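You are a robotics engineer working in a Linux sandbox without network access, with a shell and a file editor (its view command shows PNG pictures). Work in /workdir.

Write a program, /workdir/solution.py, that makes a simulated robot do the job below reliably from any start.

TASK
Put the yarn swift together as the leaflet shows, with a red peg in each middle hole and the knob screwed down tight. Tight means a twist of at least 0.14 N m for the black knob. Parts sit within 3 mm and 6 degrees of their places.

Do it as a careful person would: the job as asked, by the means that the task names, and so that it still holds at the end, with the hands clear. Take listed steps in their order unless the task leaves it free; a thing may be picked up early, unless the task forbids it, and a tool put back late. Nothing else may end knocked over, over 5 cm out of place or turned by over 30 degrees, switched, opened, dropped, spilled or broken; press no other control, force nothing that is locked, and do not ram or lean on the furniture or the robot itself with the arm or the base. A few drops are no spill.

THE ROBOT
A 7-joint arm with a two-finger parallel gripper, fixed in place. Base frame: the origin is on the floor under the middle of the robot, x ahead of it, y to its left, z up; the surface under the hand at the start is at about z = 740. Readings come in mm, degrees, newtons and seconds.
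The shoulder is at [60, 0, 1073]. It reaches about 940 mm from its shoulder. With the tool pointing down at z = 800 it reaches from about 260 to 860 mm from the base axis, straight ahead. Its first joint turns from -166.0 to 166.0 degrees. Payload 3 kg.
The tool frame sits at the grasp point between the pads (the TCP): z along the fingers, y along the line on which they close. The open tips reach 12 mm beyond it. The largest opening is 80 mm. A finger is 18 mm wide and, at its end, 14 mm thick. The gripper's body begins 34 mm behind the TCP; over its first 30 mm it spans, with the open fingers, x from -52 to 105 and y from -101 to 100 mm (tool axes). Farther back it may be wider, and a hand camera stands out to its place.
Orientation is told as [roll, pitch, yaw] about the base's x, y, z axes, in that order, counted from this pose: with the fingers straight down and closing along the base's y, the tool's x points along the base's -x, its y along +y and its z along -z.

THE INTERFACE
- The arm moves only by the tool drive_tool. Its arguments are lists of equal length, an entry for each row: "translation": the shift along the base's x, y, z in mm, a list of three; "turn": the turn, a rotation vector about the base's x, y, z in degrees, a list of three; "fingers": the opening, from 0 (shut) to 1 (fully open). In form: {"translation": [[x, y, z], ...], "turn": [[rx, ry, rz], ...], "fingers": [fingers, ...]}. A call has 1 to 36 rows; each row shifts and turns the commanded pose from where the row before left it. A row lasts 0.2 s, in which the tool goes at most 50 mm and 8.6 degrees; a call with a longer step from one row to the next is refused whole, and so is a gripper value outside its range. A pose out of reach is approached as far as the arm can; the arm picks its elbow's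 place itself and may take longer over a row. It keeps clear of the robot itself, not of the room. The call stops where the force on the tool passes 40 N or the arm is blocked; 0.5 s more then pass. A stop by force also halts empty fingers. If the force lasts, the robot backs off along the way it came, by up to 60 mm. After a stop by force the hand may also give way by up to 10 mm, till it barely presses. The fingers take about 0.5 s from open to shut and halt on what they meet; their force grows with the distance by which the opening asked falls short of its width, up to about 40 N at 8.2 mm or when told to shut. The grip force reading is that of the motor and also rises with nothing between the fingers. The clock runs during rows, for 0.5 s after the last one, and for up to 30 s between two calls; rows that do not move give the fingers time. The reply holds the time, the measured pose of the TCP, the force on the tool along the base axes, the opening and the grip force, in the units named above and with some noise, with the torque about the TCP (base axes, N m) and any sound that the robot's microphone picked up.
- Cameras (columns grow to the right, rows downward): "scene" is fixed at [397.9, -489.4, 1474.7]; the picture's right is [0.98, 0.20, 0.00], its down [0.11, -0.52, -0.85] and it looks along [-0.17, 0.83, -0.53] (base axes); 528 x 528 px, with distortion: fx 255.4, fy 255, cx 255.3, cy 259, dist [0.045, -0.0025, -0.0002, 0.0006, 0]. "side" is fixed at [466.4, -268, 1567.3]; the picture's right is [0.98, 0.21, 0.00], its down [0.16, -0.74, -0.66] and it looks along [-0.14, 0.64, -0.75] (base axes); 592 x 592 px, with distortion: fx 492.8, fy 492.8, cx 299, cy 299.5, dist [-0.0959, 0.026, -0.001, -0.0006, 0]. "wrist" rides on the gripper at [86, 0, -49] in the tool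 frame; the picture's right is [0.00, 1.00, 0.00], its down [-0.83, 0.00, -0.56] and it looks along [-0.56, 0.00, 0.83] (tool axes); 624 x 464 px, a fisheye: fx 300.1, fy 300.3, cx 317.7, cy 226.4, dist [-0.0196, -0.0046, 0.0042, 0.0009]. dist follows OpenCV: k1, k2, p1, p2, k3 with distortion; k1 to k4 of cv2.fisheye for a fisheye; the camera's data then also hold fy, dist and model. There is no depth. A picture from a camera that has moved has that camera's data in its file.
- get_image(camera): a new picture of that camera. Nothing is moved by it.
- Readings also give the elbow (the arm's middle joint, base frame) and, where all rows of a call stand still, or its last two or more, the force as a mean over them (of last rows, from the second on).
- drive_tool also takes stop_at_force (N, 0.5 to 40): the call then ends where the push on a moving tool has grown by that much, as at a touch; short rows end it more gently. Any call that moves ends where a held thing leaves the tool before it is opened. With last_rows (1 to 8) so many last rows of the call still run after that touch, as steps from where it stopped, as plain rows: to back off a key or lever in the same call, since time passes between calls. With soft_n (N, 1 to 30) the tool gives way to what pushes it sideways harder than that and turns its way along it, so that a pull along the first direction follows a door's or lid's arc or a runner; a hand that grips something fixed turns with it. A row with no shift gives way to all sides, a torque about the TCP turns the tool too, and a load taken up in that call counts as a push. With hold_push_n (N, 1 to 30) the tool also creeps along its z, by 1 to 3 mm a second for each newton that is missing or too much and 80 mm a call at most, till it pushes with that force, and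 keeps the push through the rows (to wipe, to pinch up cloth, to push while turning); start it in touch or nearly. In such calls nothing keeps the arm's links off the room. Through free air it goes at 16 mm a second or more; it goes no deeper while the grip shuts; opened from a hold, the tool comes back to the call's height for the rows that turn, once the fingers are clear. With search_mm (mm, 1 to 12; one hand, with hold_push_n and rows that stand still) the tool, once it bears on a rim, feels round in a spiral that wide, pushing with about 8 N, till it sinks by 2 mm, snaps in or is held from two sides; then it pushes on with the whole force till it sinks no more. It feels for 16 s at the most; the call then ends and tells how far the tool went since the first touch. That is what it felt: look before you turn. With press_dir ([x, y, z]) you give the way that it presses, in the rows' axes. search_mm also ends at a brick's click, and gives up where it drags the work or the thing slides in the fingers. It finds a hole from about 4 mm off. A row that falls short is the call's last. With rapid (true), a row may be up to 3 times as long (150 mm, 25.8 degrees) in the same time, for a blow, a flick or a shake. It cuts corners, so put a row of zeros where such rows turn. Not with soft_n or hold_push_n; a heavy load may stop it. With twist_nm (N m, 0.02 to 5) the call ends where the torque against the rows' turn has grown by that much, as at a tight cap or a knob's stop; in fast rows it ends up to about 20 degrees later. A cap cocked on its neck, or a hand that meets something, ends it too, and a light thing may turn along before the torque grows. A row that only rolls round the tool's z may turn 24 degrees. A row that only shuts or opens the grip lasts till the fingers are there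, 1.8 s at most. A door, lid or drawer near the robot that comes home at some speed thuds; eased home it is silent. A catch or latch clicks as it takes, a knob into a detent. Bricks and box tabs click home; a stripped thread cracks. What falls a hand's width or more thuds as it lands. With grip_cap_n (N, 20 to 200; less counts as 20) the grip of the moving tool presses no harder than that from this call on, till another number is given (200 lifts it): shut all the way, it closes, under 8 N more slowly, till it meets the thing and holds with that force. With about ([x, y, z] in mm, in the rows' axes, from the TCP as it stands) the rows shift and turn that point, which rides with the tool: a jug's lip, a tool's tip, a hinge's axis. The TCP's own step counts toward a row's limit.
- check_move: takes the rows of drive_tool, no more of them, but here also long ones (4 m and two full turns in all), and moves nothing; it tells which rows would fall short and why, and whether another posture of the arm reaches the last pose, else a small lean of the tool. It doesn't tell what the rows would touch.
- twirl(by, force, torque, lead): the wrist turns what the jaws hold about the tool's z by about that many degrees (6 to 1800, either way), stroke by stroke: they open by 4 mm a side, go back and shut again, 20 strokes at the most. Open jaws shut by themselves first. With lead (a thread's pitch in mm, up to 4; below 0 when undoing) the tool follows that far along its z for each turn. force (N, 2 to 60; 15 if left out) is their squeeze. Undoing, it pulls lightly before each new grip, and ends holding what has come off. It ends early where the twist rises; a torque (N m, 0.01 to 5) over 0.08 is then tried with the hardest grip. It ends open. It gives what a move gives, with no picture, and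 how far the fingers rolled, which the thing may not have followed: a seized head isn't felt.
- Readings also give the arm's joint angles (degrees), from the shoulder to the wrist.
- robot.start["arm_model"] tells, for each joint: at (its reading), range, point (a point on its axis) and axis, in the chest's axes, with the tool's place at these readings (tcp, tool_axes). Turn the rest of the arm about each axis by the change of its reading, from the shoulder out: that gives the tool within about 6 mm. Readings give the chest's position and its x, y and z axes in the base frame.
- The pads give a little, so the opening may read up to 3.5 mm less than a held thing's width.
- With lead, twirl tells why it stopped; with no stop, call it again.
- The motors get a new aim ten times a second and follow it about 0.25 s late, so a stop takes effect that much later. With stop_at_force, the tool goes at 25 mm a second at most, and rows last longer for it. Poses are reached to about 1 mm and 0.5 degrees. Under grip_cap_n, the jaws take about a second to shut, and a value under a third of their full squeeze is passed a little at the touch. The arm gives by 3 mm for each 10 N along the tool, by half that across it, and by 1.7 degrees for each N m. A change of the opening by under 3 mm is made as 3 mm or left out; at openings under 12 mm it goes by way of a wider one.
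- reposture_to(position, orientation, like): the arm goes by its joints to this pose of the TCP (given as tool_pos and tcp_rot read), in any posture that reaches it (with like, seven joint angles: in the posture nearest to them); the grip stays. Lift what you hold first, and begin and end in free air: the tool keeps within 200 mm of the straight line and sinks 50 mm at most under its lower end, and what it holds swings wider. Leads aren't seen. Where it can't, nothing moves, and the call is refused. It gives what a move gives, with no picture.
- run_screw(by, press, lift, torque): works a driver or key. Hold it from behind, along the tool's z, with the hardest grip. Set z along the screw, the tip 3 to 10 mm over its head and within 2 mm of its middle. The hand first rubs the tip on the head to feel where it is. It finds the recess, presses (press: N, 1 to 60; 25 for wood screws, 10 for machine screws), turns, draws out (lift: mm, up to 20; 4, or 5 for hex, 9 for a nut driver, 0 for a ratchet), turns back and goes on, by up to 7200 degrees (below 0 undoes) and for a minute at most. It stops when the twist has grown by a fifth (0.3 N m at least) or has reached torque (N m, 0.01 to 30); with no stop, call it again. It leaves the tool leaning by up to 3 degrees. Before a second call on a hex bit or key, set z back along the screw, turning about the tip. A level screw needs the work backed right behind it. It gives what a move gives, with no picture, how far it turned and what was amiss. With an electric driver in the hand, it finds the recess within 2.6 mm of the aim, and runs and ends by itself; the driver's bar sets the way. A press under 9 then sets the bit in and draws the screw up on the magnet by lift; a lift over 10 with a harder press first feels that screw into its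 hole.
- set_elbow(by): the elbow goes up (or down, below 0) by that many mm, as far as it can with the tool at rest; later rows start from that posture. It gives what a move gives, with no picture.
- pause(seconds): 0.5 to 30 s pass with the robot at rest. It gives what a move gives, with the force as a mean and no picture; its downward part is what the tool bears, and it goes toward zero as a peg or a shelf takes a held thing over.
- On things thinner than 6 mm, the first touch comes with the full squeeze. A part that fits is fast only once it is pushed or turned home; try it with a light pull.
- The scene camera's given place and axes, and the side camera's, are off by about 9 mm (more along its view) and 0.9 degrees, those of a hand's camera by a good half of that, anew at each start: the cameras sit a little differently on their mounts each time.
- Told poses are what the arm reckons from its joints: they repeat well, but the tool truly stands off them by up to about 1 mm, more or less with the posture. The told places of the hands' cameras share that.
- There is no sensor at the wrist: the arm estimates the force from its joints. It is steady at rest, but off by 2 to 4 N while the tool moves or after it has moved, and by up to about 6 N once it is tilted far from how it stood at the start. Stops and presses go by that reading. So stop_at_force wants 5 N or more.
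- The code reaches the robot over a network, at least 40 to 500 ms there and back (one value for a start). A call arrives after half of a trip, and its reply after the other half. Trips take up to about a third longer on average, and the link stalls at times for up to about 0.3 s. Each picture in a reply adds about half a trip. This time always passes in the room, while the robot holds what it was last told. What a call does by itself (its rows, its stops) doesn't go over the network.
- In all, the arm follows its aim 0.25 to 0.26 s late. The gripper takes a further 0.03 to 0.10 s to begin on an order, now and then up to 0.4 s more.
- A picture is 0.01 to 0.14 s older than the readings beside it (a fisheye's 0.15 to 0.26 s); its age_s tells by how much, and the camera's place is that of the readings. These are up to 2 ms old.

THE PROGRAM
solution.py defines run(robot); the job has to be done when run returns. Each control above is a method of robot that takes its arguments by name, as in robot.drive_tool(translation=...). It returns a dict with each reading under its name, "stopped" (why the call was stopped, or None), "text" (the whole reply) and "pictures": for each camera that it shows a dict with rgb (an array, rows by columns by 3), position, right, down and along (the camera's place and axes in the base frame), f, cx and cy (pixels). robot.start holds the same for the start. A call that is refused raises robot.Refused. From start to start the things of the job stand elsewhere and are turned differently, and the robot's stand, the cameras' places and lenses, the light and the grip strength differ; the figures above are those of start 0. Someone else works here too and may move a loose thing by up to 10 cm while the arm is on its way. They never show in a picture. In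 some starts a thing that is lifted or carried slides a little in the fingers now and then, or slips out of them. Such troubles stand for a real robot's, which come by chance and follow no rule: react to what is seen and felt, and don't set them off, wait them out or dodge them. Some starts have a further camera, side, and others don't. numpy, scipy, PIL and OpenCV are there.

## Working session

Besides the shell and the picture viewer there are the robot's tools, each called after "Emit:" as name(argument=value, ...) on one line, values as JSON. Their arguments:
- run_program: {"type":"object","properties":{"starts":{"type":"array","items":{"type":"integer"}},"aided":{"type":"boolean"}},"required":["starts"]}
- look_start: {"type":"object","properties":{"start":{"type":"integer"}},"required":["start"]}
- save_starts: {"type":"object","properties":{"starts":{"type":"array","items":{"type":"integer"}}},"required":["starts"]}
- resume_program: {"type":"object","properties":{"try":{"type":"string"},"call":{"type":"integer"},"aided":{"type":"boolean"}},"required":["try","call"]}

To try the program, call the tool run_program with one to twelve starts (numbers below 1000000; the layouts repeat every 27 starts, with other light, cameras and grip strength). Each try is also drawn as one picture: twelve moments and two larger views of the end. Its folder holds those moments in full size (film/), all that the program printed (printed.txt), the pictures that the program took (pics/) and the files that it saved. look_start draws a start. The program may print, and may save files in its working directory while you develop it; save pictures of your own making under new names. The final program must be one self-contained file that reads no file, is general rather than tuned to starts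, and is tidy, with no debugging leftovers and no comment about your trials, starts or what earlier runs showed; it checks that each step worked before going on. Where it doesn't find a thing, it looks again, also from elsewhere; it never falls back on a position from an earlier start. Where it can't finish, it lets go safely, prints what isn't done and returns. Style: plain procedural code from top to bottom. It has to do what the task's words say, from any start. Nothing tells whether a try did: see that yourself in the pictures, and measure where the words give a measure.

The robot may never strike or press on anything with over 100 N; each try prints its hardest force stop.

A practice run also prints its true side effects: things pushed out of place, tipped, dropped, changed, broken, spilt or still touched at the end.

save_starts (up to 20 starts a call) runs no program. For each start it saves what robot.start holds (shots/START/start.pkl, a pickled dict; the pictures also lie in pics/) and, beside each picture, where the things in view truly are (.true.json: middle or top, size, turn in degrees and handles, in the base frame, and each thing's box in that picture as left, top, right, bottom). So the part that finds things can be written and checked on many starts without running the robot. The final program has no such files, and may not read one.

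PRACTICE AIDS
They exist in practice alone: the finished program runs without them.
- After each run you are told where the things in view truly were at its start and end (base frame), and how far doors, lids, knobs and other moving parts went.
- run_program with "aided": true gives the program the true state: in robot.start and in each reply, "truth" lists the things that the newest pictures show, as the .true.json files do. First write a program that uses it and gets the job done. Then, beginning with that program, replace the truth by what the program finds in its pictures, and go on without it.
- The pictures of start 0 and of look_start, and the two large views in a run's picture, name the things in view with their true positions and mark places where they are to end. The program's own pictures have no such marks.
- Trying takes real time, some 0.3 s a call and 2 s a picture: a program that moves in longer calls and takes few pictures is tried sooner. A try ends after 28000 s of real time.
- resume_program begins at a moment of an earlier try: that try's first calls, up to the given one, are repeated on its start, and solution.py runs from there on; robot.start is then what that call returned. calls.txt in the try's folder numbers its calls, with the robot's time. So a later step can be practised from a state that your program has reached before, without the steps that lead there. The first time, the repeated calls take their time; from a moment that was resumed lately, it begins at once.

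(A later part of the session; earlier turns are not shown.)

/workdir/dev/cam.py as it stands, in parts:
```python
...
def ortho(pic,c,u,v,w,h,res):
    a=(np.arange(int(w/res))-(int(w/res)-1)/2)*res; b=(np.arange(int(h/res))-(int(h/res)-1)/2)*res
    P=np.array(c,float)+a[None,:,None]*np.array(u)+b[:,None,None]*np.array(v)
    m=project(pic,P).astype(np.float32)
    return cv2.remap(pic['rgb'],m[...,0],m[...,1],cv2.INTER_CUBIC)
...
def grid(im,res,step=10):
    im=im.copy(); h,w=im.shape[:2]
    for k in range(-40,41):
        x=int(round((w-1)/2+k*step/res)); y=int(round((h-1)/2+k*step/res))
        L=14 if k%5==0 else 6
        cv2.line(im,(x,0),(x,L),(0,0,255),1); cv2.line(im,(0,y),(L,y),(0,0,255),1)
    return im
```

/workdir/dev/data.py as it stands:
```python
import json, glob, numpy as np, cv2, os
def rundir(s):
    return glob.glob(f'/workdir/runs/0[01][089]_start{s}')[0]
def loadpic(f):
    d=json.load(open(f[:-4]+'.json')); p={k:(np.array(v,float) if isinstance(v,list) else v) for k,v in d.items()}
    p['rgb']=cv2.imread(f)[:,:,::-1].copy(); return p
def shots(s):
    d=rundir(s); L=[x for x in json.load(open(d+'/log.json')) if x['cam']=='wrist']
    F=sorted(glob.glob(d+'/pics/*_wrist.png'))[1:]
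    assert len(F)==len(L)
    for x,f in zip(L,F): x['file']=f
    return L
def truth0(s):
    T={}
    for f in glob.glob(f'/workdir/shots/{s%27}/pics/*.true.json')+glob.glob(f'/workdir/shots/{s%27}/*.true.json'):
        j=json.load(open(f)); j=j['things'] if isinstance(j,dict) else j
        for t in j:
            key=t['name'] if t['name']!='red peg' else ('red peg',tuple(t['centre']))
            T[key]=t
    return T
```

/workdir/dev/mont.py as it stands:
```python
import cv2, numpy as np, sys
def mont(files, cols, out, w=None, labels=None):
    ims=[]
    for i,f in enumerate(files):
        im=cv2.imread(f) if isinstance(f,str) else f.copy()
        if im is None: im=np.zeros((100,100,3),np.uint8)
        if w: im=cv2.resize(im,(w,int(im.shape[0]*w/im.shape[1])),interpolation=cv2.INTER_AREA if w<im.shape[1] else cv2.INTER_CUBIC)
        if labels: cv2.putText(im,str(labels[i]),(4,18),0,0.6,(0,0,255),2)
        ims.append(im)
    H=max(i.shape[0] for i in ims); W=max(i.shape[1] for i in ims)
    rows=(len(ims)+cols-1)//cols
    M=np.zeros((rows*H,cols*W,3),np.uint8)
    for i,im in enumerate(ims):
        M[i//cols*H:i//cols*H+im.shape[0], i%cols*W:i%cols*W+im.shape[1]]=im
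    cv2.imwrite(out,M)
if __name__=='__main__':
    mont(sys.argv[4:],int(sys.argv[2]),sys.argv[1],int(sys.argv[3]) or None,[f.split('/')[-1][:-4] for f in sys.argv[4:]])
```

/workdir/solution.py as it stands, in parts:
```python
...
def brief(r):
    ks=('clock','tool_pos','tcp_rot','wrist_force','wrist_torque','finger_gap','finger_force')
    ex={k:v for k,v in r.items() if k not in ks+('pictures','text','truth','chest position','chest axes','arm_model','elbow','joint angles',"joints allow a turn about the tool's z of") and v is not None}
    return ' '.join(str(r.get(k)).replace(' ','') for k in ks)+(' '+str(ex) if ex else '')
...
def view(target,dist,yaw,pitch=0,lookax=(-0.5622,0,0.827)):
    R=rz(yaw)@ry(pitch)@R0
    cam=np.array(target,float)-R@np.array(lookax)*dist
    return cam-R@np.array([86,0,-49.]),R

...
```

View /workdir/view/a.png

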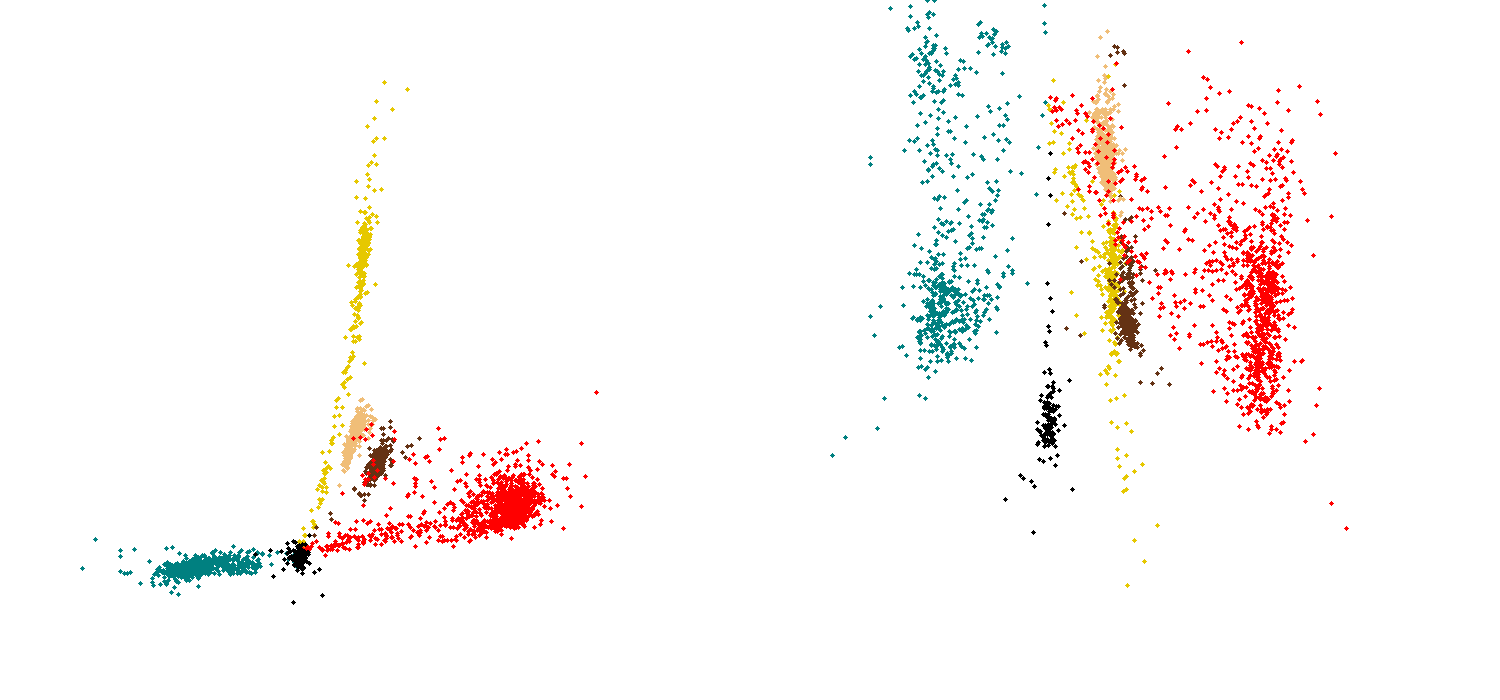

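```bash
cd /workdir; python3 - <<'EOF'
import sys; sys.path.insert(0,'dev')
from data import *
from cam import *
from mont import mont
ims=[]
for s,k in ((27,-1),(27,2),(28,-1),(42,-1),(40,2),(45,-1)):
    L=shots(s); t=[t for x in L for t in x['truth'] if t['name']=='leaflet'][0]; print(t)
    p=loadpic(L[k]['file']); a=np.radians(t['yaw']); f=np.array([np.cos(a),np.sin(a),0]); 
    if t['size'][0]>t['size'][1]: f=np.array([-f[1],f[0],0])
    c=np.array(t['centre']); 
    if f@c<0: f=-f
    r=np.array([f[1],-f[0],0]); up=f*193+np.array([0,0,265]); up/=np.linalg.norm(up)
    im=grid(ortho(p,c,r,-up,500,400,0.8),0.8); ims.append(im[:,:,::-1].copy())
mont(ims,3,'view/a.png')
EOF
python3 -c "
import cv2; im=cv2.imread('/workdir/runs/008_start27/pics/000_side.png'); cv2.imwrite('/workdir/view/b.png',cv2.resize(im,None,fx=1.5,fy=1.5))"
```

```text
{'name': 'leaflet', 'centre': [579.0, 729.0, 873.0], 'size': [420.0, 193.0, 265.0], 'yaw': -46.0, 'tilt': 0, 'foot_top_z': [740.0, 1005.0]}
{'name': 'leaflet', 'centre': [579.0, 729.0, 873.0], 'size': [420.0, 193.0, 265.0], 'yaw': -46.0, 'tilt': 0, 'foot_top_z': [740.0, 1005.0]}
{'name': 'leaflet', 'centre': [820.0, 597.0, 873.0], 'size': [420.0, 193.0, 265.0], 'yaw': -43.0, 'tilt': 0, 'foot_top_z': [740.0, 1005.0]}
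{'name': 'leaflet', 'centre': [684.0, 659.0, 873.0], 'size': [420.0, 193.0, 265.0], 'yaw': -47.0, 'tilt': 0, 'foot_top_z': [740.0, 1005.0]}
{'name': 'leaflet', 'centre': [844.0, -62.0, 873.0], 'size': [420.0, 193.0, 265.0], 'yaw': -90.0, 'tilt': 0, 'foot_top_z': [740.0, 1005.0]}
{'name': 'leaflet', 'centre': [800.0, 747.0, 873.0], 'size': [420.0, 193.0, 265.0], 'yaw': -43.0, 'tilt': 0, 'foot_top_z': [740.0, 1005.0]}
```

View /workdir/view/a.png

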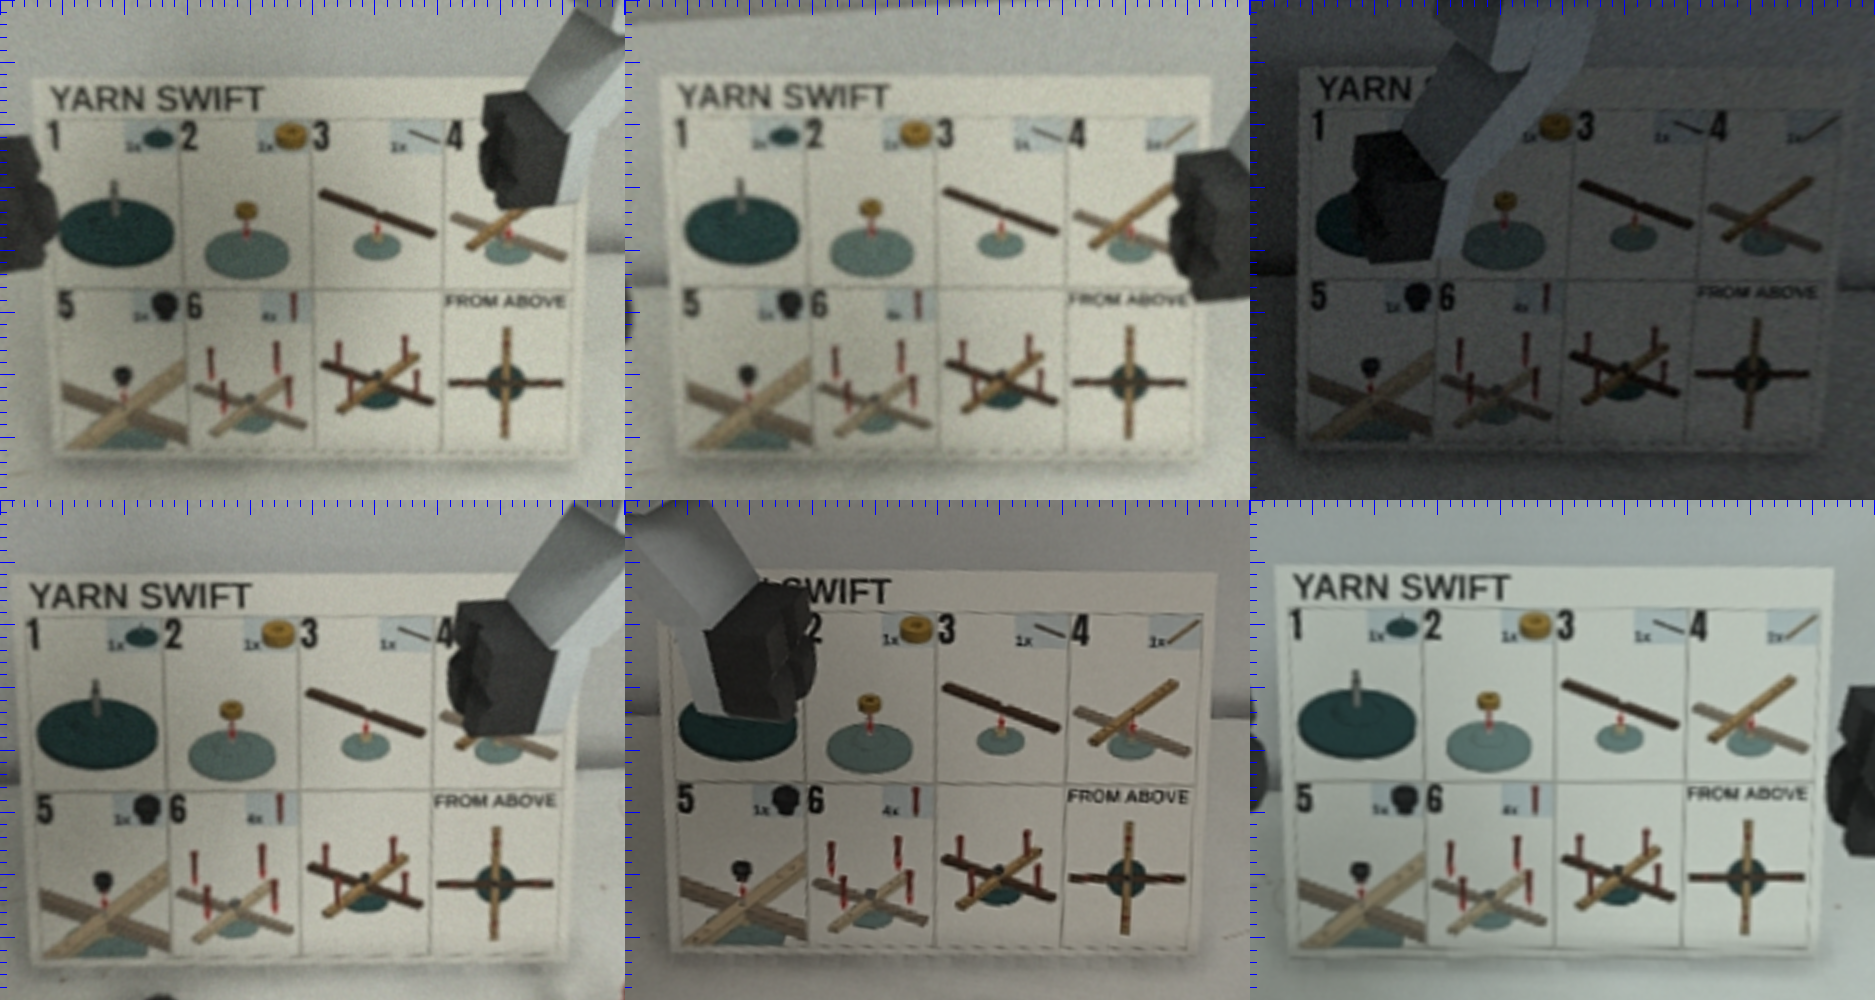

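```bash
cd /workdir
mkdir -p src; cat > src/1_model.py <<'EOF'
"""Put the yarn swift together: collar, dark arm, pale arm and knob on the foot, then the pegs.

Every thing is modelled as a few convex pieces. The same pieces are fitted to the edges in the
wrist camera's pictures, tell what hides what, and keep the hand clear of obstacles.
Lengths are in mm, angles in degrees, and poses are 4 x 4 matrices.
"""
import itertools
from types import SimpleNamespace

import cv2
import numpy as np
from numpy.linalg import inv, norm
from scipy.spatial import ConvexHull
from scipy.spatial.transform import Rotation

# ---------------------------------------------------------------- geometry


def pose(x=0.0, y=0.0, z=0.0, roll=0.0, pitch=0.0, yaw=0.0):
    matrix = np.eye(4)
    matrix[:3, :3] = Rotation.from_euler("xyz", [roll, pitch, yaw], degrees=True).as_matrix()
    matrix[:3, 3] = x, y, z
    return matrix


def angles(matrix):
    """Roll, pitch and yaw of a pose."""
    return np.degrees([np.arctan2(matrix[2, 1], matrix[2, 2]),
                       np.arctan2(-matrix[2, 0], np.hypot(matrix[0, 0], matrix[1, 0])),
                       np.arctan2(matrix[1, 0], matrix[0, 0])])


def place(matrix, points):
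    return np.asarray(points, float) @ matrix[:3, :3].T + matrix[:3, 3]


def motion(six):
    """The pose for a shift (first three values) and a rotation vector (last three)."""
    matrix = pose(*six[:3])
    matrix[:3, :3] = Rotation.from_rotvec(six[3:], degrees=True).as_matrix()
    return matrix


def six_of(matrix):
    return np.r_[matrix[:3, 3], Rotation.from_matrix(matrix[:3, :3]).as_rotvec(degrees=True)]


def unit(vectors):
    return vectors / np.maximum(norm(vectors, axis=-1, keepdims=True), 1e-9)


def convex(colour, corners):
    """A convex piece: its mesh, its bounding planes and points spread over its skin."""
    hull = ConvexHull(np.array(corners, float))
    corners, walls = hull.points, np.unique(hull.equations.round(6), axis=0)
    low, high = corners.min(0), corners.max(0)
    grid = np.stack(np.meshgrid(*[np.linspace(a, b, int((b - a) / 9) + 2)
                                  for a, b in zip(low, high)]), -1).reshape(-1, 3)
    depth = (grid @ walls[:, :3].T + walls[:, 3]).max(1)
    skin = np.r_[grid[(depth < 0.01) & (depth > -4)], corners[::len(corners) // 24 + 1]]
    return SimpleNamespace(colour=colour, hull=hull, walls=walls, skin=skin,
                           middle=(low + high) / 2, half=(high - low) / 2)


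def box(colour, xs, ys, zs):
    return convex(colour, list(itertools.product(xs, ys, zs)))


def lathe(colour, profile, x=0.0):
    """A round piece from (radius, height) pairs."""
    sides = 72 if profile[0][0] > 60 else 32
    return convex(colour, [(x + r * np.cos(a), r * np.sin(a), z) for r, z in profile
                           for a in np.arange(sides) * 2 * np.pi / sides])


def hole(x, z, radius=5.25):
    return lathe("hole", [(radius, z), (radius, z + 0.05)], x)


def thing(name, pieces, at=None):
    return SimpleNamespace(name=name, pieces=pieces, pose=at)


# ---------------------------------------------------------------- the kit and the hand

PEG_HOLES = (-180, -145, -110, 110, 145, 180)
BLOCK_HOLES = (-75, -25, 25, 75)
ACROSS = (-15, 15)

FOOT = [lathe("teal", [(70, 0), (70, 9), (67, 12), (30, 26)]),
        lathe("teal", [(30, 26), (21, 34)]),
        lathe("steel", [(5, 34), (5, 66), (4, 81)])]
COLLAR = [lathe("brass", [(18, 0), (18, 14)]), hole(0, 14)]
DARK_ARM = [box("dark", (-205, -15), ACROSS, (0, 20)), box("dark", (15, 205), ACROSS, (0, 20)),
            box("dark", (-15, 15), ACROSS, (0, 10)), hole(0, 10),
            *[hole(x, 20) for x in PEG_HOLES]]
PALE_ARM = [box("pale", (-205, -15), ACROSS, (0, 20)), box("pale", (15, 205), ACROSS, (0, 20)),
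            box("pale", (-15, 15), ACROSS, (10, 20)), hole(0, 20),
            *[hole(x, 20) for x in PEG_HOLES]]
KNOB = [lathe("black", [(10, 0), (10, 12)]), lathe("black", [(16, 12), (16, 28), (14.5, 30)])]
PEG = [lathe("pale", [(4, 0), (4.6, 1.5), (4.6, 15)]), lathe("red", [(8, 15), (8, 92)]),
       lathe("red", [(8, 91), (11, 96), (11, 103), (8, 107), (3, 108)])]
BLOCK = [box("pale", (-100, 100), (-30, 30), (0, 18))]
LEAFLET = [convex("paper", [(x, y, z) for x in (-212, 212)
                            for y, z in ((-4, 0), (130, 267), (140, 267), (195, 0))])]

PALM = [box("hand", (-52, 33), (-102, 102), (-100, -33)),
        box("hand", (33, 105), (-24, 24), (-90, -34)),
        box("hand", (-52, 52), (-52, 52), (-200, -100))]
FINGER = [box("hand", (-10, 10), (0, 14.5), (-7, 12)),
          convex("hand", [(x, y, z) for x in (-11, 11)
                          for y, z in ((0, -7), (16, -7), (29, -24), (29, -34), (0, -34))])]

# Colours as log(red / green), log(green / blue) and a quarter of the log brightness,
# all taken against the table top.
COLOURS = {"table": (0, 0, -0.05), "teal": (-0.36, -0.05, -0.15), "faded": (-0.14, -0.01, -0.07),
           "brass": (0.21, 0.72, -0.14), "dark": (0.28, 0.25, -0.19), "pale": (0.2, 0.34, -0.05),
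           "red": (0.68, 0.13, -0.16), "black": (0, -0.02, -0.29)}

state = SimpleNamespace()
EOF
cat > src/2_vision.py <<'EOF'


# ---------------------------------------------------------------- pictures


def hand(tool, gap):
    """The hand as things, with the fingers this far apart."""
    return [thing("palm", PALM, tool), thing("finger", FINGER, tool @ pose(y=gap / 2)),
            thing("finger", FINGER, tool @ pose(y=-gap / 2, yaw=180))]


def camera_pose(picture):
    matrix = pose(*picture["position"])
    axes = np.column_stack([picture["right"], picture["down"], picture["along"]])
    matrix[:3, :3] = Rotation.from_matrix(axes).as_matrix()
    return matrix


def develop(picture, gap):
    """A wrist picture, balanced against the table top, with the pose of the tool that took it."""
    rgb = np.asarray(picture["rgb"], np.float32)
    coarse = rgb[::6, ::6].reshape(-1, 3)
    rgb = rgb / np.median(coarse[coarse.min(1) >= np.percentile(coarse.min(1), 55)], 0)
    light = cv2.morphologyEx(cv2.medianBlur(rgb.min(2), 5), cv2.MORPH_CLOSE, np.ones((61, 61)))
    light = np.maximum(cv2.blur(light, (21, 21)), 0.3)
    logs = np.log(cv2.GaussianBlur(rgb, (0, 0), 0.7) + 0.05)
    hue = np.dstack([logs[..., 0] - logs[..., 1], logs[..., 1] - logs[..., 2], logs.mean(2) / 4])
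    return SimpleNamespace(lens=picture, rgb=rgb, hue=hue, light=np.log(light) / 4, gap=gap,
                           tool=camera_pose(picture) @ inv(state.told_mount))


def eye(view):
    return view.tool @ state.mount


def project(view, points):
    x, y, z = place(inv(eye(view)), points).T
    off_axis = np.hypot(x, y) + 1e-9
    angle = np.arctan2(off_axis, z)
    scale = angle * np.polyval([*view.lens["dist"][::-1], 1], np.minimum(angle, 1.3) ** 2) / off_axis
    return np.column_stack([view.lens["cx"] + view.lens["f"] * x * scale,
                            view.lens["cy"] + view.lens["fy"] * y * scale])


def in_frame(view, pixels):
    rows, columns = view.rgb.shape[:2]
    inside = ((pixels > 4) & (pixels < (columns - 5, rows - 5))).all(1)
    return inside & (norm(pixels - (view.lens["cx"], view.lens["cy"]), axis=1) < 0.47 * columns)


def sample(image, pixels):
    return cv2.remap(image, pixels.astype(np.float32), None, cv2.INTER_LINEAR,
                     borderMode=cv2.BORDER_REPLICATE)


def cast(origin, rays, things):
    """For each ray: the distance to the first piece it meets, that piece's colour and owner."""
    nearest = np.full(len(rays), np.inf)
    colour, owner = np.full(len(rays), "table"), np.full(len(rays), -1)
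    for index, item in enumerate(things):
        start, ways = place(inv(item.pose), origin), rays @ item.pose[:3, :3]
        for piece in item.pieces:
            to_middle = piece.middle - start
            close = np.flatnonzero(to_middle @ to_middle - (ways @ to_middle) ** 2
                                   < piece.half @ piece.half)
            if len(close):
                slope = ways[close] @ piece.walls[:, :3].T + 1e-12
                reach = -(piece.walls[:, :3] @ start + piece.walls[:, 3]) / slope
                enter = np.where(slope < 0, reach, -np.inf).max(1)
                leave = np.where(slope > 0, reach, np.inf).min(1)
                met = (enter > 0) & (enter < leave) & (enter < nearest[close])
                nearest[close[met]] = enter[met]
                colour[close[met]], owner[close[met]] = piece.colour, index
    return nearest, colour, owner


def outline(piece, start, pitch):
    """Points on a piece's outline as seen from start, a pitch (radians) apart, with normals."""
    hull = piece.hull
    facing = hull.equations[:, :3] @ start + hull.equations[:, 3] > 0
    face, side = np.nonzero(facing[:, None] & ~facing[hull.neighbors])
    a, b = (hull.points[hull.simplices[face, (side + k) % 3]] - start for k in (1, 2))
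    normal = unit(np.cross(a, b))
    normal *= np.sign(normal @ (start - piece.middle))[:, None]
    spans = norm(unit(a) - unit(b), axis=1)
    ends = np.cumsum(spans)
    marks = np.arange(pitch / 2, spans.sum(), pitch)
    edge = np.searchsorted(ends, marks)
    share = (ends[edge] - marks) / spans[edge]
    weight_a, weight_b = share / norm(a[edge], axis=1), (1 - share) / norm(b[edge], axis=1)
    share = (weight_a / (weight_a + weight_b))[:, None]
    return start + share * a[edge] + (1 - share) * b[edge], normal[edge]


def expected_edges(view, item, others):
    """Where a thing's outline should show: points, outward normals and the changes of colour."""
    origin, pixel = eye(view)[:3, 3], 1 / view.lens["f"]
    start = place(inv(item.pose), origin)
    found = [outline(piece, start, pixel * (2 if piece.colour == "hole" else 4))
             for piece in item.pieces]
    own = np.concatenate([[piece.colour] * len(points)
                          for piece, (points, _) in zip(item.pieces, found)])
    points = place(item.pose, np.concatenate([points for points, _ in found]))
    normals = np.concatenate([normals for _, normals in found]) @ item.pose[:3, :3].T
    keep = in_frame(view, project(view, points)) & np.isin(own, [*COLOURS, "hole"])
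    points, normals, own = points[keep], normals[keep], own[keep]
    rays, distance = unit(points - origin), norm(points - origin, axis=1)
    things = [item, *hand(view.tool, view.gap), *others]
    _, inner, owner = cast(origin, rays - normals * pixel, things)
    behind, outer, _ = cast(origin, rays + 3 * normals * pixel, things)
    keep = (owner == 0) & (inner == own) & (outer != own) & (behind > distance - 10)
    keep &= ~np.isin(outer, ["hand", "hole", "steel"])
    keep &= cast(origin, rays + 8 * normals * pixel, things[1:4])[0] > distance + 60
    change = [(0, 0, -1) if a == "hole" else np.subtract(COLOURS[a], COLOURS.get(b, COLOURS["table"]))
              for a, b in zip(own[keep], outer[keep])]
    return points[keep], normals[keep], unit(np.reshape(change, (-1, 3)))


def seen_edges(view, item, others, reach):
    """Search across the expected outline for the real one.

    Gives the points, how each one's pixel moves across the outline per mm, how many pixels
    outward the real edge lies, and whether one was found.
    """
    points, normals, change = expected_edges(view, item, others)
    if not len(points):
        return points, normals, np.zeros(0), np.zeros(0, bool)
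    pixels = project(view, points)
    tangents = np.cross(normals, unit(points - eye(view)[:3, 3]))
    along, outward = unit(project(view, points + tangents) - pixels), project(view, points + normals) - pixels
    across = outward - along * (outward * along).sum(1, keepdims=True)
    slopes, across = normals * norm(across, axis=1, keepdims=True), unit(across)
    steps = np.arange(-reach - 1.5, reach + 2, 0.5)
    signal = np.einsum("psc,pc->ps", sample(view.hue, pixels[:, None] + steps[:, None] * across[:, None]), change)
    drop = signal[:, :-6] - signal[:, 6:]
    best = (drop * (1 - 0.4 * (steps[3:-3] / reach) ** 2)).argmax(1)
    found = (drop[np.arange(len(best)), best] > 0.045) & (best > 0) & (best < drop.shape[1] - 1)
    offset = steps[3:-3][best]
    for _ in range(2):
        window = offset[:, None] + np.linspace(-2.25, 2.25, 10)
        colours = sample(view.rgb, pixels[:, None] + window[..., None] * across[:, None])
        contrast = colours[:, 0] - colours[:, -1]
        share = np.einsum("psc,pc->ps", colours - colours[:, -1:], contrast)
        share /= (contrast ** 2).sum(1, keepdims=True) + 1e-9
        offset = offset + np.clip(0.5 * share.clip(0, 1).sum(1) - 2.5, -0.75, 0.75)
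    return points, slopes, offset, found


def levers(frame, points, slopes):
    """How the edges' pixels move with a shift and a turn along the axes of a frame."""
    points, slopes = place(inv(frame), points), slopes @ frame[:3, :3]
    return np.c_[slopes, np.radians(np.cross(points, slopes))]


def trust(offset, found, reach):
    """Weights of edges, low for outliers and capped in sum because their errors go together."""
    weight = found / (1 + (offset / (0.3 * reach)) ** 2) ** 2
    return weight * min(4, 120 / (found.sum() + 1))


def fit(item, views, others, play, frame=None, reaches=(10, 7, 4, 3, 3)):
    """Fit a thing's pose to the pictures. Gives the share of its outline that is confirmed.

    play tells how far it may be off in x, y, z and about these axes of the frame (by default,
    level axes through the thing's origin).
    """
    start = item.pose
    frame = pose(*start[:3, 3]) if frame is None else frame
    stiffness, moved, good = np.diag(1 / np.square(play)), np.zeros(6), np.zeros(0)
    for reach in reaches:
        edges = [seen_edges(view, item, others, reach) for view in views]
        points, slopes, offset, found = (np.concatenate(column) for column in zip(*edges))
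        if len(points) < 12:
            item.pose = start
            return 0.0
        rows, step = levers(frame, points, slopes), np.zeros(6)
        for width in (2 * reach, reach, reach):
            weighted = rows.T * trust(offset - rows @ step, found, width)
            step = np.linalg.solve(weighted @ rows + stiffness, weighted @ offset - stiffness @ moved)
        moved += step
        item.pose = frame @ motion(moved) @ inv(frame) @ start
        good = found & (np.abs(offset - rows @ step) < 1.3)
    return good.sum() / (len(good) + 3)
EOF
cat > dev/build.sh <<'EOF'
#!/bin/bash
cd /workdir; cat src/[0-9]_*.py > dev/sol.py
if [ "$1" = debug ]; then cat dev/sol.py src/debug.py > solution.py; elif [ "$1" = final ]; then cp dev/sol.py solution.py; fi
EOF
chmod +x dev/build.sh; dev/build.sh
cat > dev/vt.py <<'EOF'
import sys,time; sys.path.insert(0,'/workdir/dev')
from data import *
from mont import mont
import sol; from sol import *
np.set_printoptions(precision=2,suppress=True,linewidth=200)
NOM=pose(86,0,-49,-34.22,0,90)
state.told_mount=NOM.copy(); state.mount=NOM.copy(); state.table=740.
MODEL={'swift foot':FOOT,'brass collar':COLLAR,'dark lower arm':DARK_ARM,'pale upper arm':PALE_ARM,'black knob':KNOB,'red peg':PEG,'peg block':BLOCK,'leaflet':LEAFLET}
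def true_things(truth):
    out=[]
    for t in truth:
        if t['name'] not in MODEL: continue
        c=t['centre']; P=pose(c[0],c[1],t['foot_top_z'][0],yaw=t['yaw'])
        if t['name']=='leaflet':
            if P[:2,1]@P[:2,3]<0: P=P@pose(yaw=180)
            P=P@pose(y=-96.5)
        out.append(thing(t['name'],MODEL[t['name']],P))
    return out
def overlay(view,things,k=2,reach=3,crop=None):
    im=(np.clip(view.rgb*0.7,0,1)**0.8*255).astype(np.uint8)[:,:,::-1]; im=cv2.resize(im,None,fx=k,fy=k,interpolation=cv2.INTER_CUBIC)
    for it in things:
        pts,sl,off,found=seen_edges(view,it,[o for o in things if o is not it],reach)
        if len(pts)==0: continue
        for p,o,f in zip(project(view,pts),off,found):
            col=(255,0,255) if not f else (0,255,0) if abs(o)<0.5 else (0,255,255) if o>0 else (255,128,0)
            cv2.circle(im,(int(((p[0]+.5)*k-.5)*16),int(((p[1]+.5)*k-.5)*16)),16,col,-1,cv2.LINE_AA,4)
    if crop: im=im[crop[1]*k:crop[3]*k,crop[0]*k:crop[2]*k]
    return im
def allthings(L):
    K={}
    for x in L:
        for t in x['truth']: K[t['name'] if t['name']!='red peg' else tuple(t['centre'])]=t
    return list(K.values())
EOF
cat > /tmp/t1.py <<'EOF'
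from vt import *
L=shots(27); ims=[]
for k in (5,10,12,16):
    x=L[k]; t0=time.time(); v=develop(loadpic(x['file']),80); T=true_things(allthings(L)); print('dev',time.time()-t0)
    for it in T:
        if it.name=='leaflet': continue
        p0=it.pose.copy(); t0=time.time(); q=fit(it,[v],[o for o in T if o is not it],(10,10,3,.1,.1,5)); print(it.name,round(q,2),it.pose[:3,3]-p0[:3,3],round(time.time()-t0,2))
    ims.append(overlay(v,T))
mont(ims,2,'view/a.png',1000)
EOF
PYTHONPATH=dev python3 /tmp/t1.py
```

```text
Traceback (most recent call last):
  File "/tmp/t1.py", line 1, in <module>
    from vt import *
  File "/workdir/dev/vt.py", line 2, in <module>
    from data import *
  File "/workdir/dev/data.py", line 1, in <module>
    import json, glob, numpy as np, cv2, os
ModuleNotFoundError: No module named 'cv2'
```

View /workdir/view/a.png

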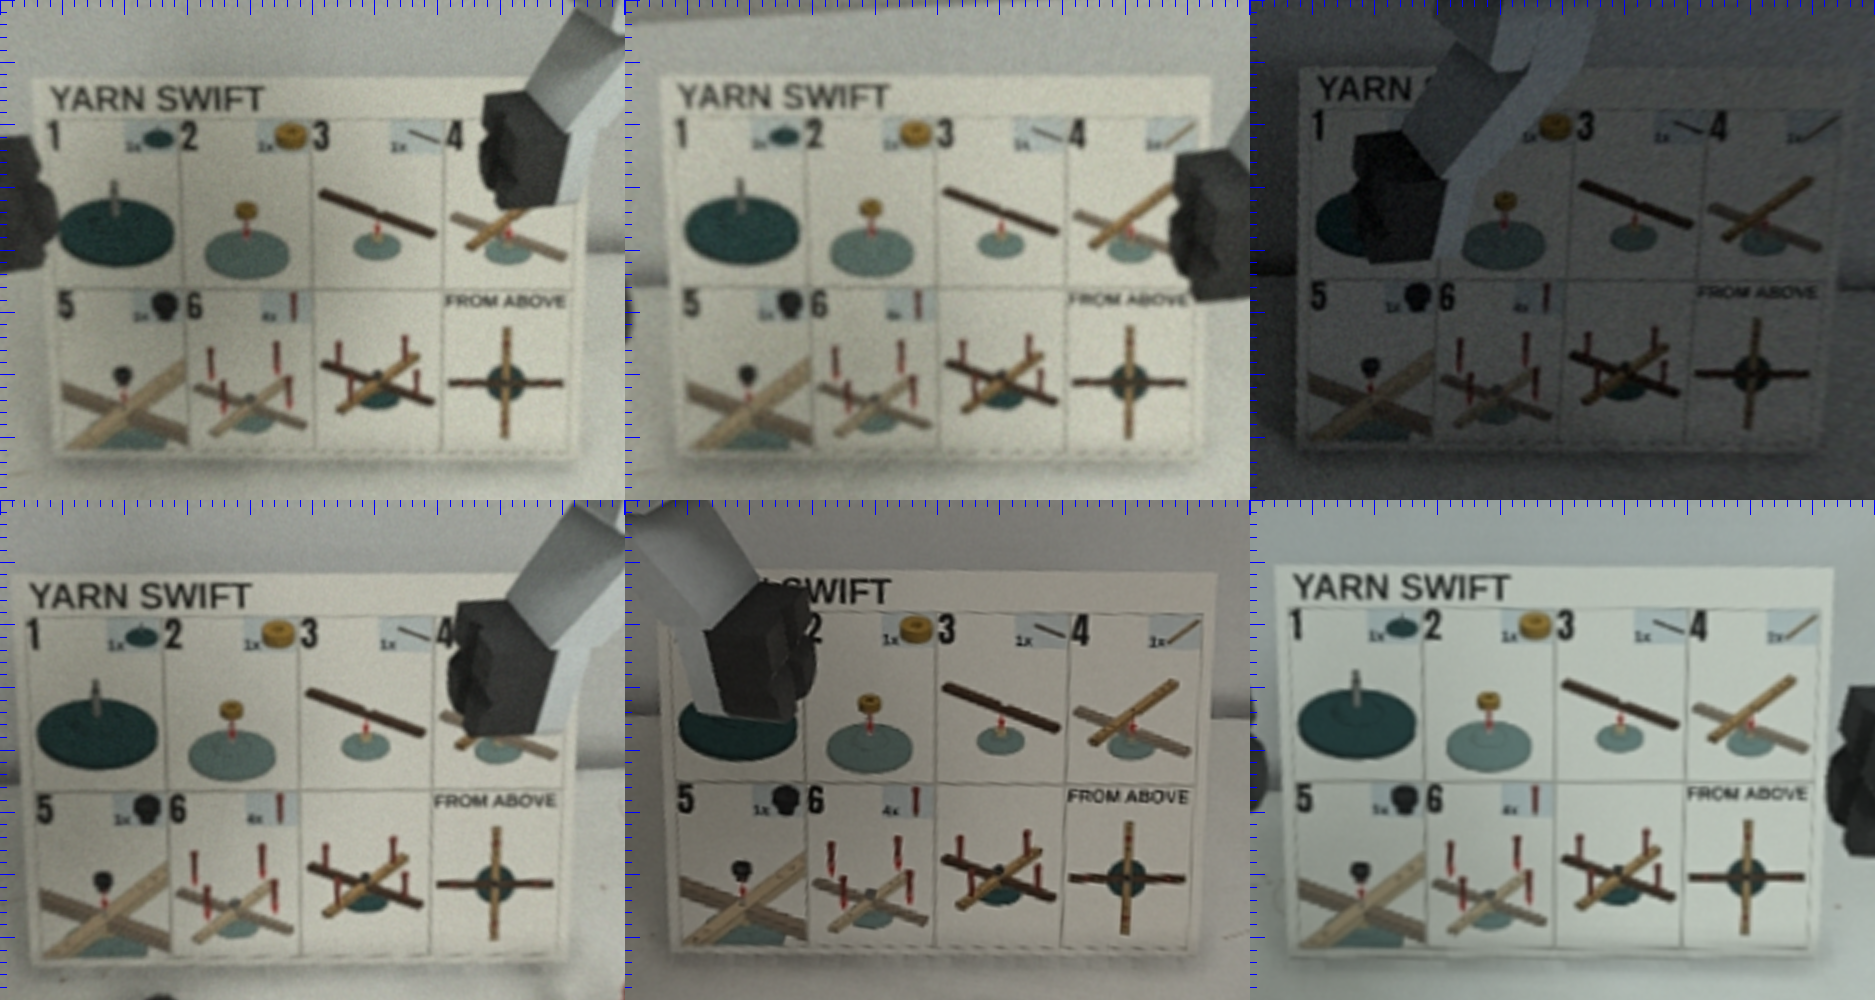

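```bash
cd /workdir; cat > dev/py <<'EOF'
#!/bin/bash
cd /workdir; dev/build.sh; OMP_NUM_THREADS=1 OPENBLAS_NUM_THREADS=1 PYTHONPATH=/workdir/dev:$PYTHONPATH python3 "$@"
EOF
chmod +x dev/py; dev/py /tmp/t1.py
```

```text
dev 0.045653343200683594
swift foot 0.93 [ 0.83  1.9  -5.62] 0.02
brass collar 0.0 [0. 0. 0.] 0.0
dark lower arm 0.0 [0. 0. 0.] 0.0
pale upper arm 0.98 [-0.31  1.11 -6.38] 0.03
red peg 0.94 [  4.27   4.45 -10.22] 0.02
red peg 0.91 [  4.61   4.42 -10.28] 0.02
red peg 0.93 [ 3.43  1.9  -9.79] 0.01
red peg 0.91 [ 4.91  1.71 -9.54] 0.01
black knob 0.0 [0. 0. 0.] 0.0
peg block 0.96 [  2.08   1.74 -10.11] 0.01
dev 0.03949570655822754
swift foot 0.92 [ 0.41  0.99 -2.24] 0.01
brass collar 0.0 [0. 0. 0.] 0.0
dark lower arm 0.0 [0. 0. 0.] 0.0
pale upper arm 0.82 [-1.05  4.48 -0.35] 0.01
red peg 0.91 [ 0.37  3.69 -9.21] 0.01
red peg 0.9 [ 1.35  3.79 -9.73] 0.01
red peg 0.75 [ 1.04  1.4  -6.56] 0.01
red peg 0.87 [ 3.47  1.99 -9.06] 0.01
black knob 0.0 [0. 0. 0.] 0.0
peg block 0.94 [-0.68  1.44 -6.56] 0.02
dev 0.036350250244140625
swift foot 0.98 [-0.28  0.83 -3.88] 0.02
brass collar 0.0 [0. 0. 0.] 0.0
dark lower arm 0.83 [ 3.52  1.04 -0.02] 0.01
pale upper arm 0.0 [0. 0. 0.] 0.0
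red peg 0.0 [0. 0. 0.] 0.0
red peg 0.0 [0. 0. 0.] 0.0
red peg 0.0 [0. 0. 0.] 0.0
red peg 0.0 [0. 0. 0.] 0.0
black knob 0.79 [-1.59  3.07 -8.18] 0.01
peg block 0.82 [-5.65  0.39 -0.5 ] 0.01
dev 0.03717160224914551
swift foot 0.96 [-0.14 -2.77 -5.38] 0.02
brass collar 0.9 [-0.67 -1.61 -3.36] 0.01
dark lower arm 0.86 [ 2.41 -0.72 -1.62] 0.02
pale upper arm 0.0 [0. 0. 0.] 0.0
red peg 0.82 [-1.56 -1.92 -4.37] 0.01
red peg 0.76 [-3.29 -1.91 -3.17] 0.01
red peg 0.76 [-2.85 -3.13 -3.11] 0.01
red peg 0.88 [-3.64 -2.92 -3.33] 0.01
black knob 0.73 [ 1.08 -3.07 -3.03] 0.01
peg block 0.93 [ 0.47 -6.14 -9.17] 0.01
```

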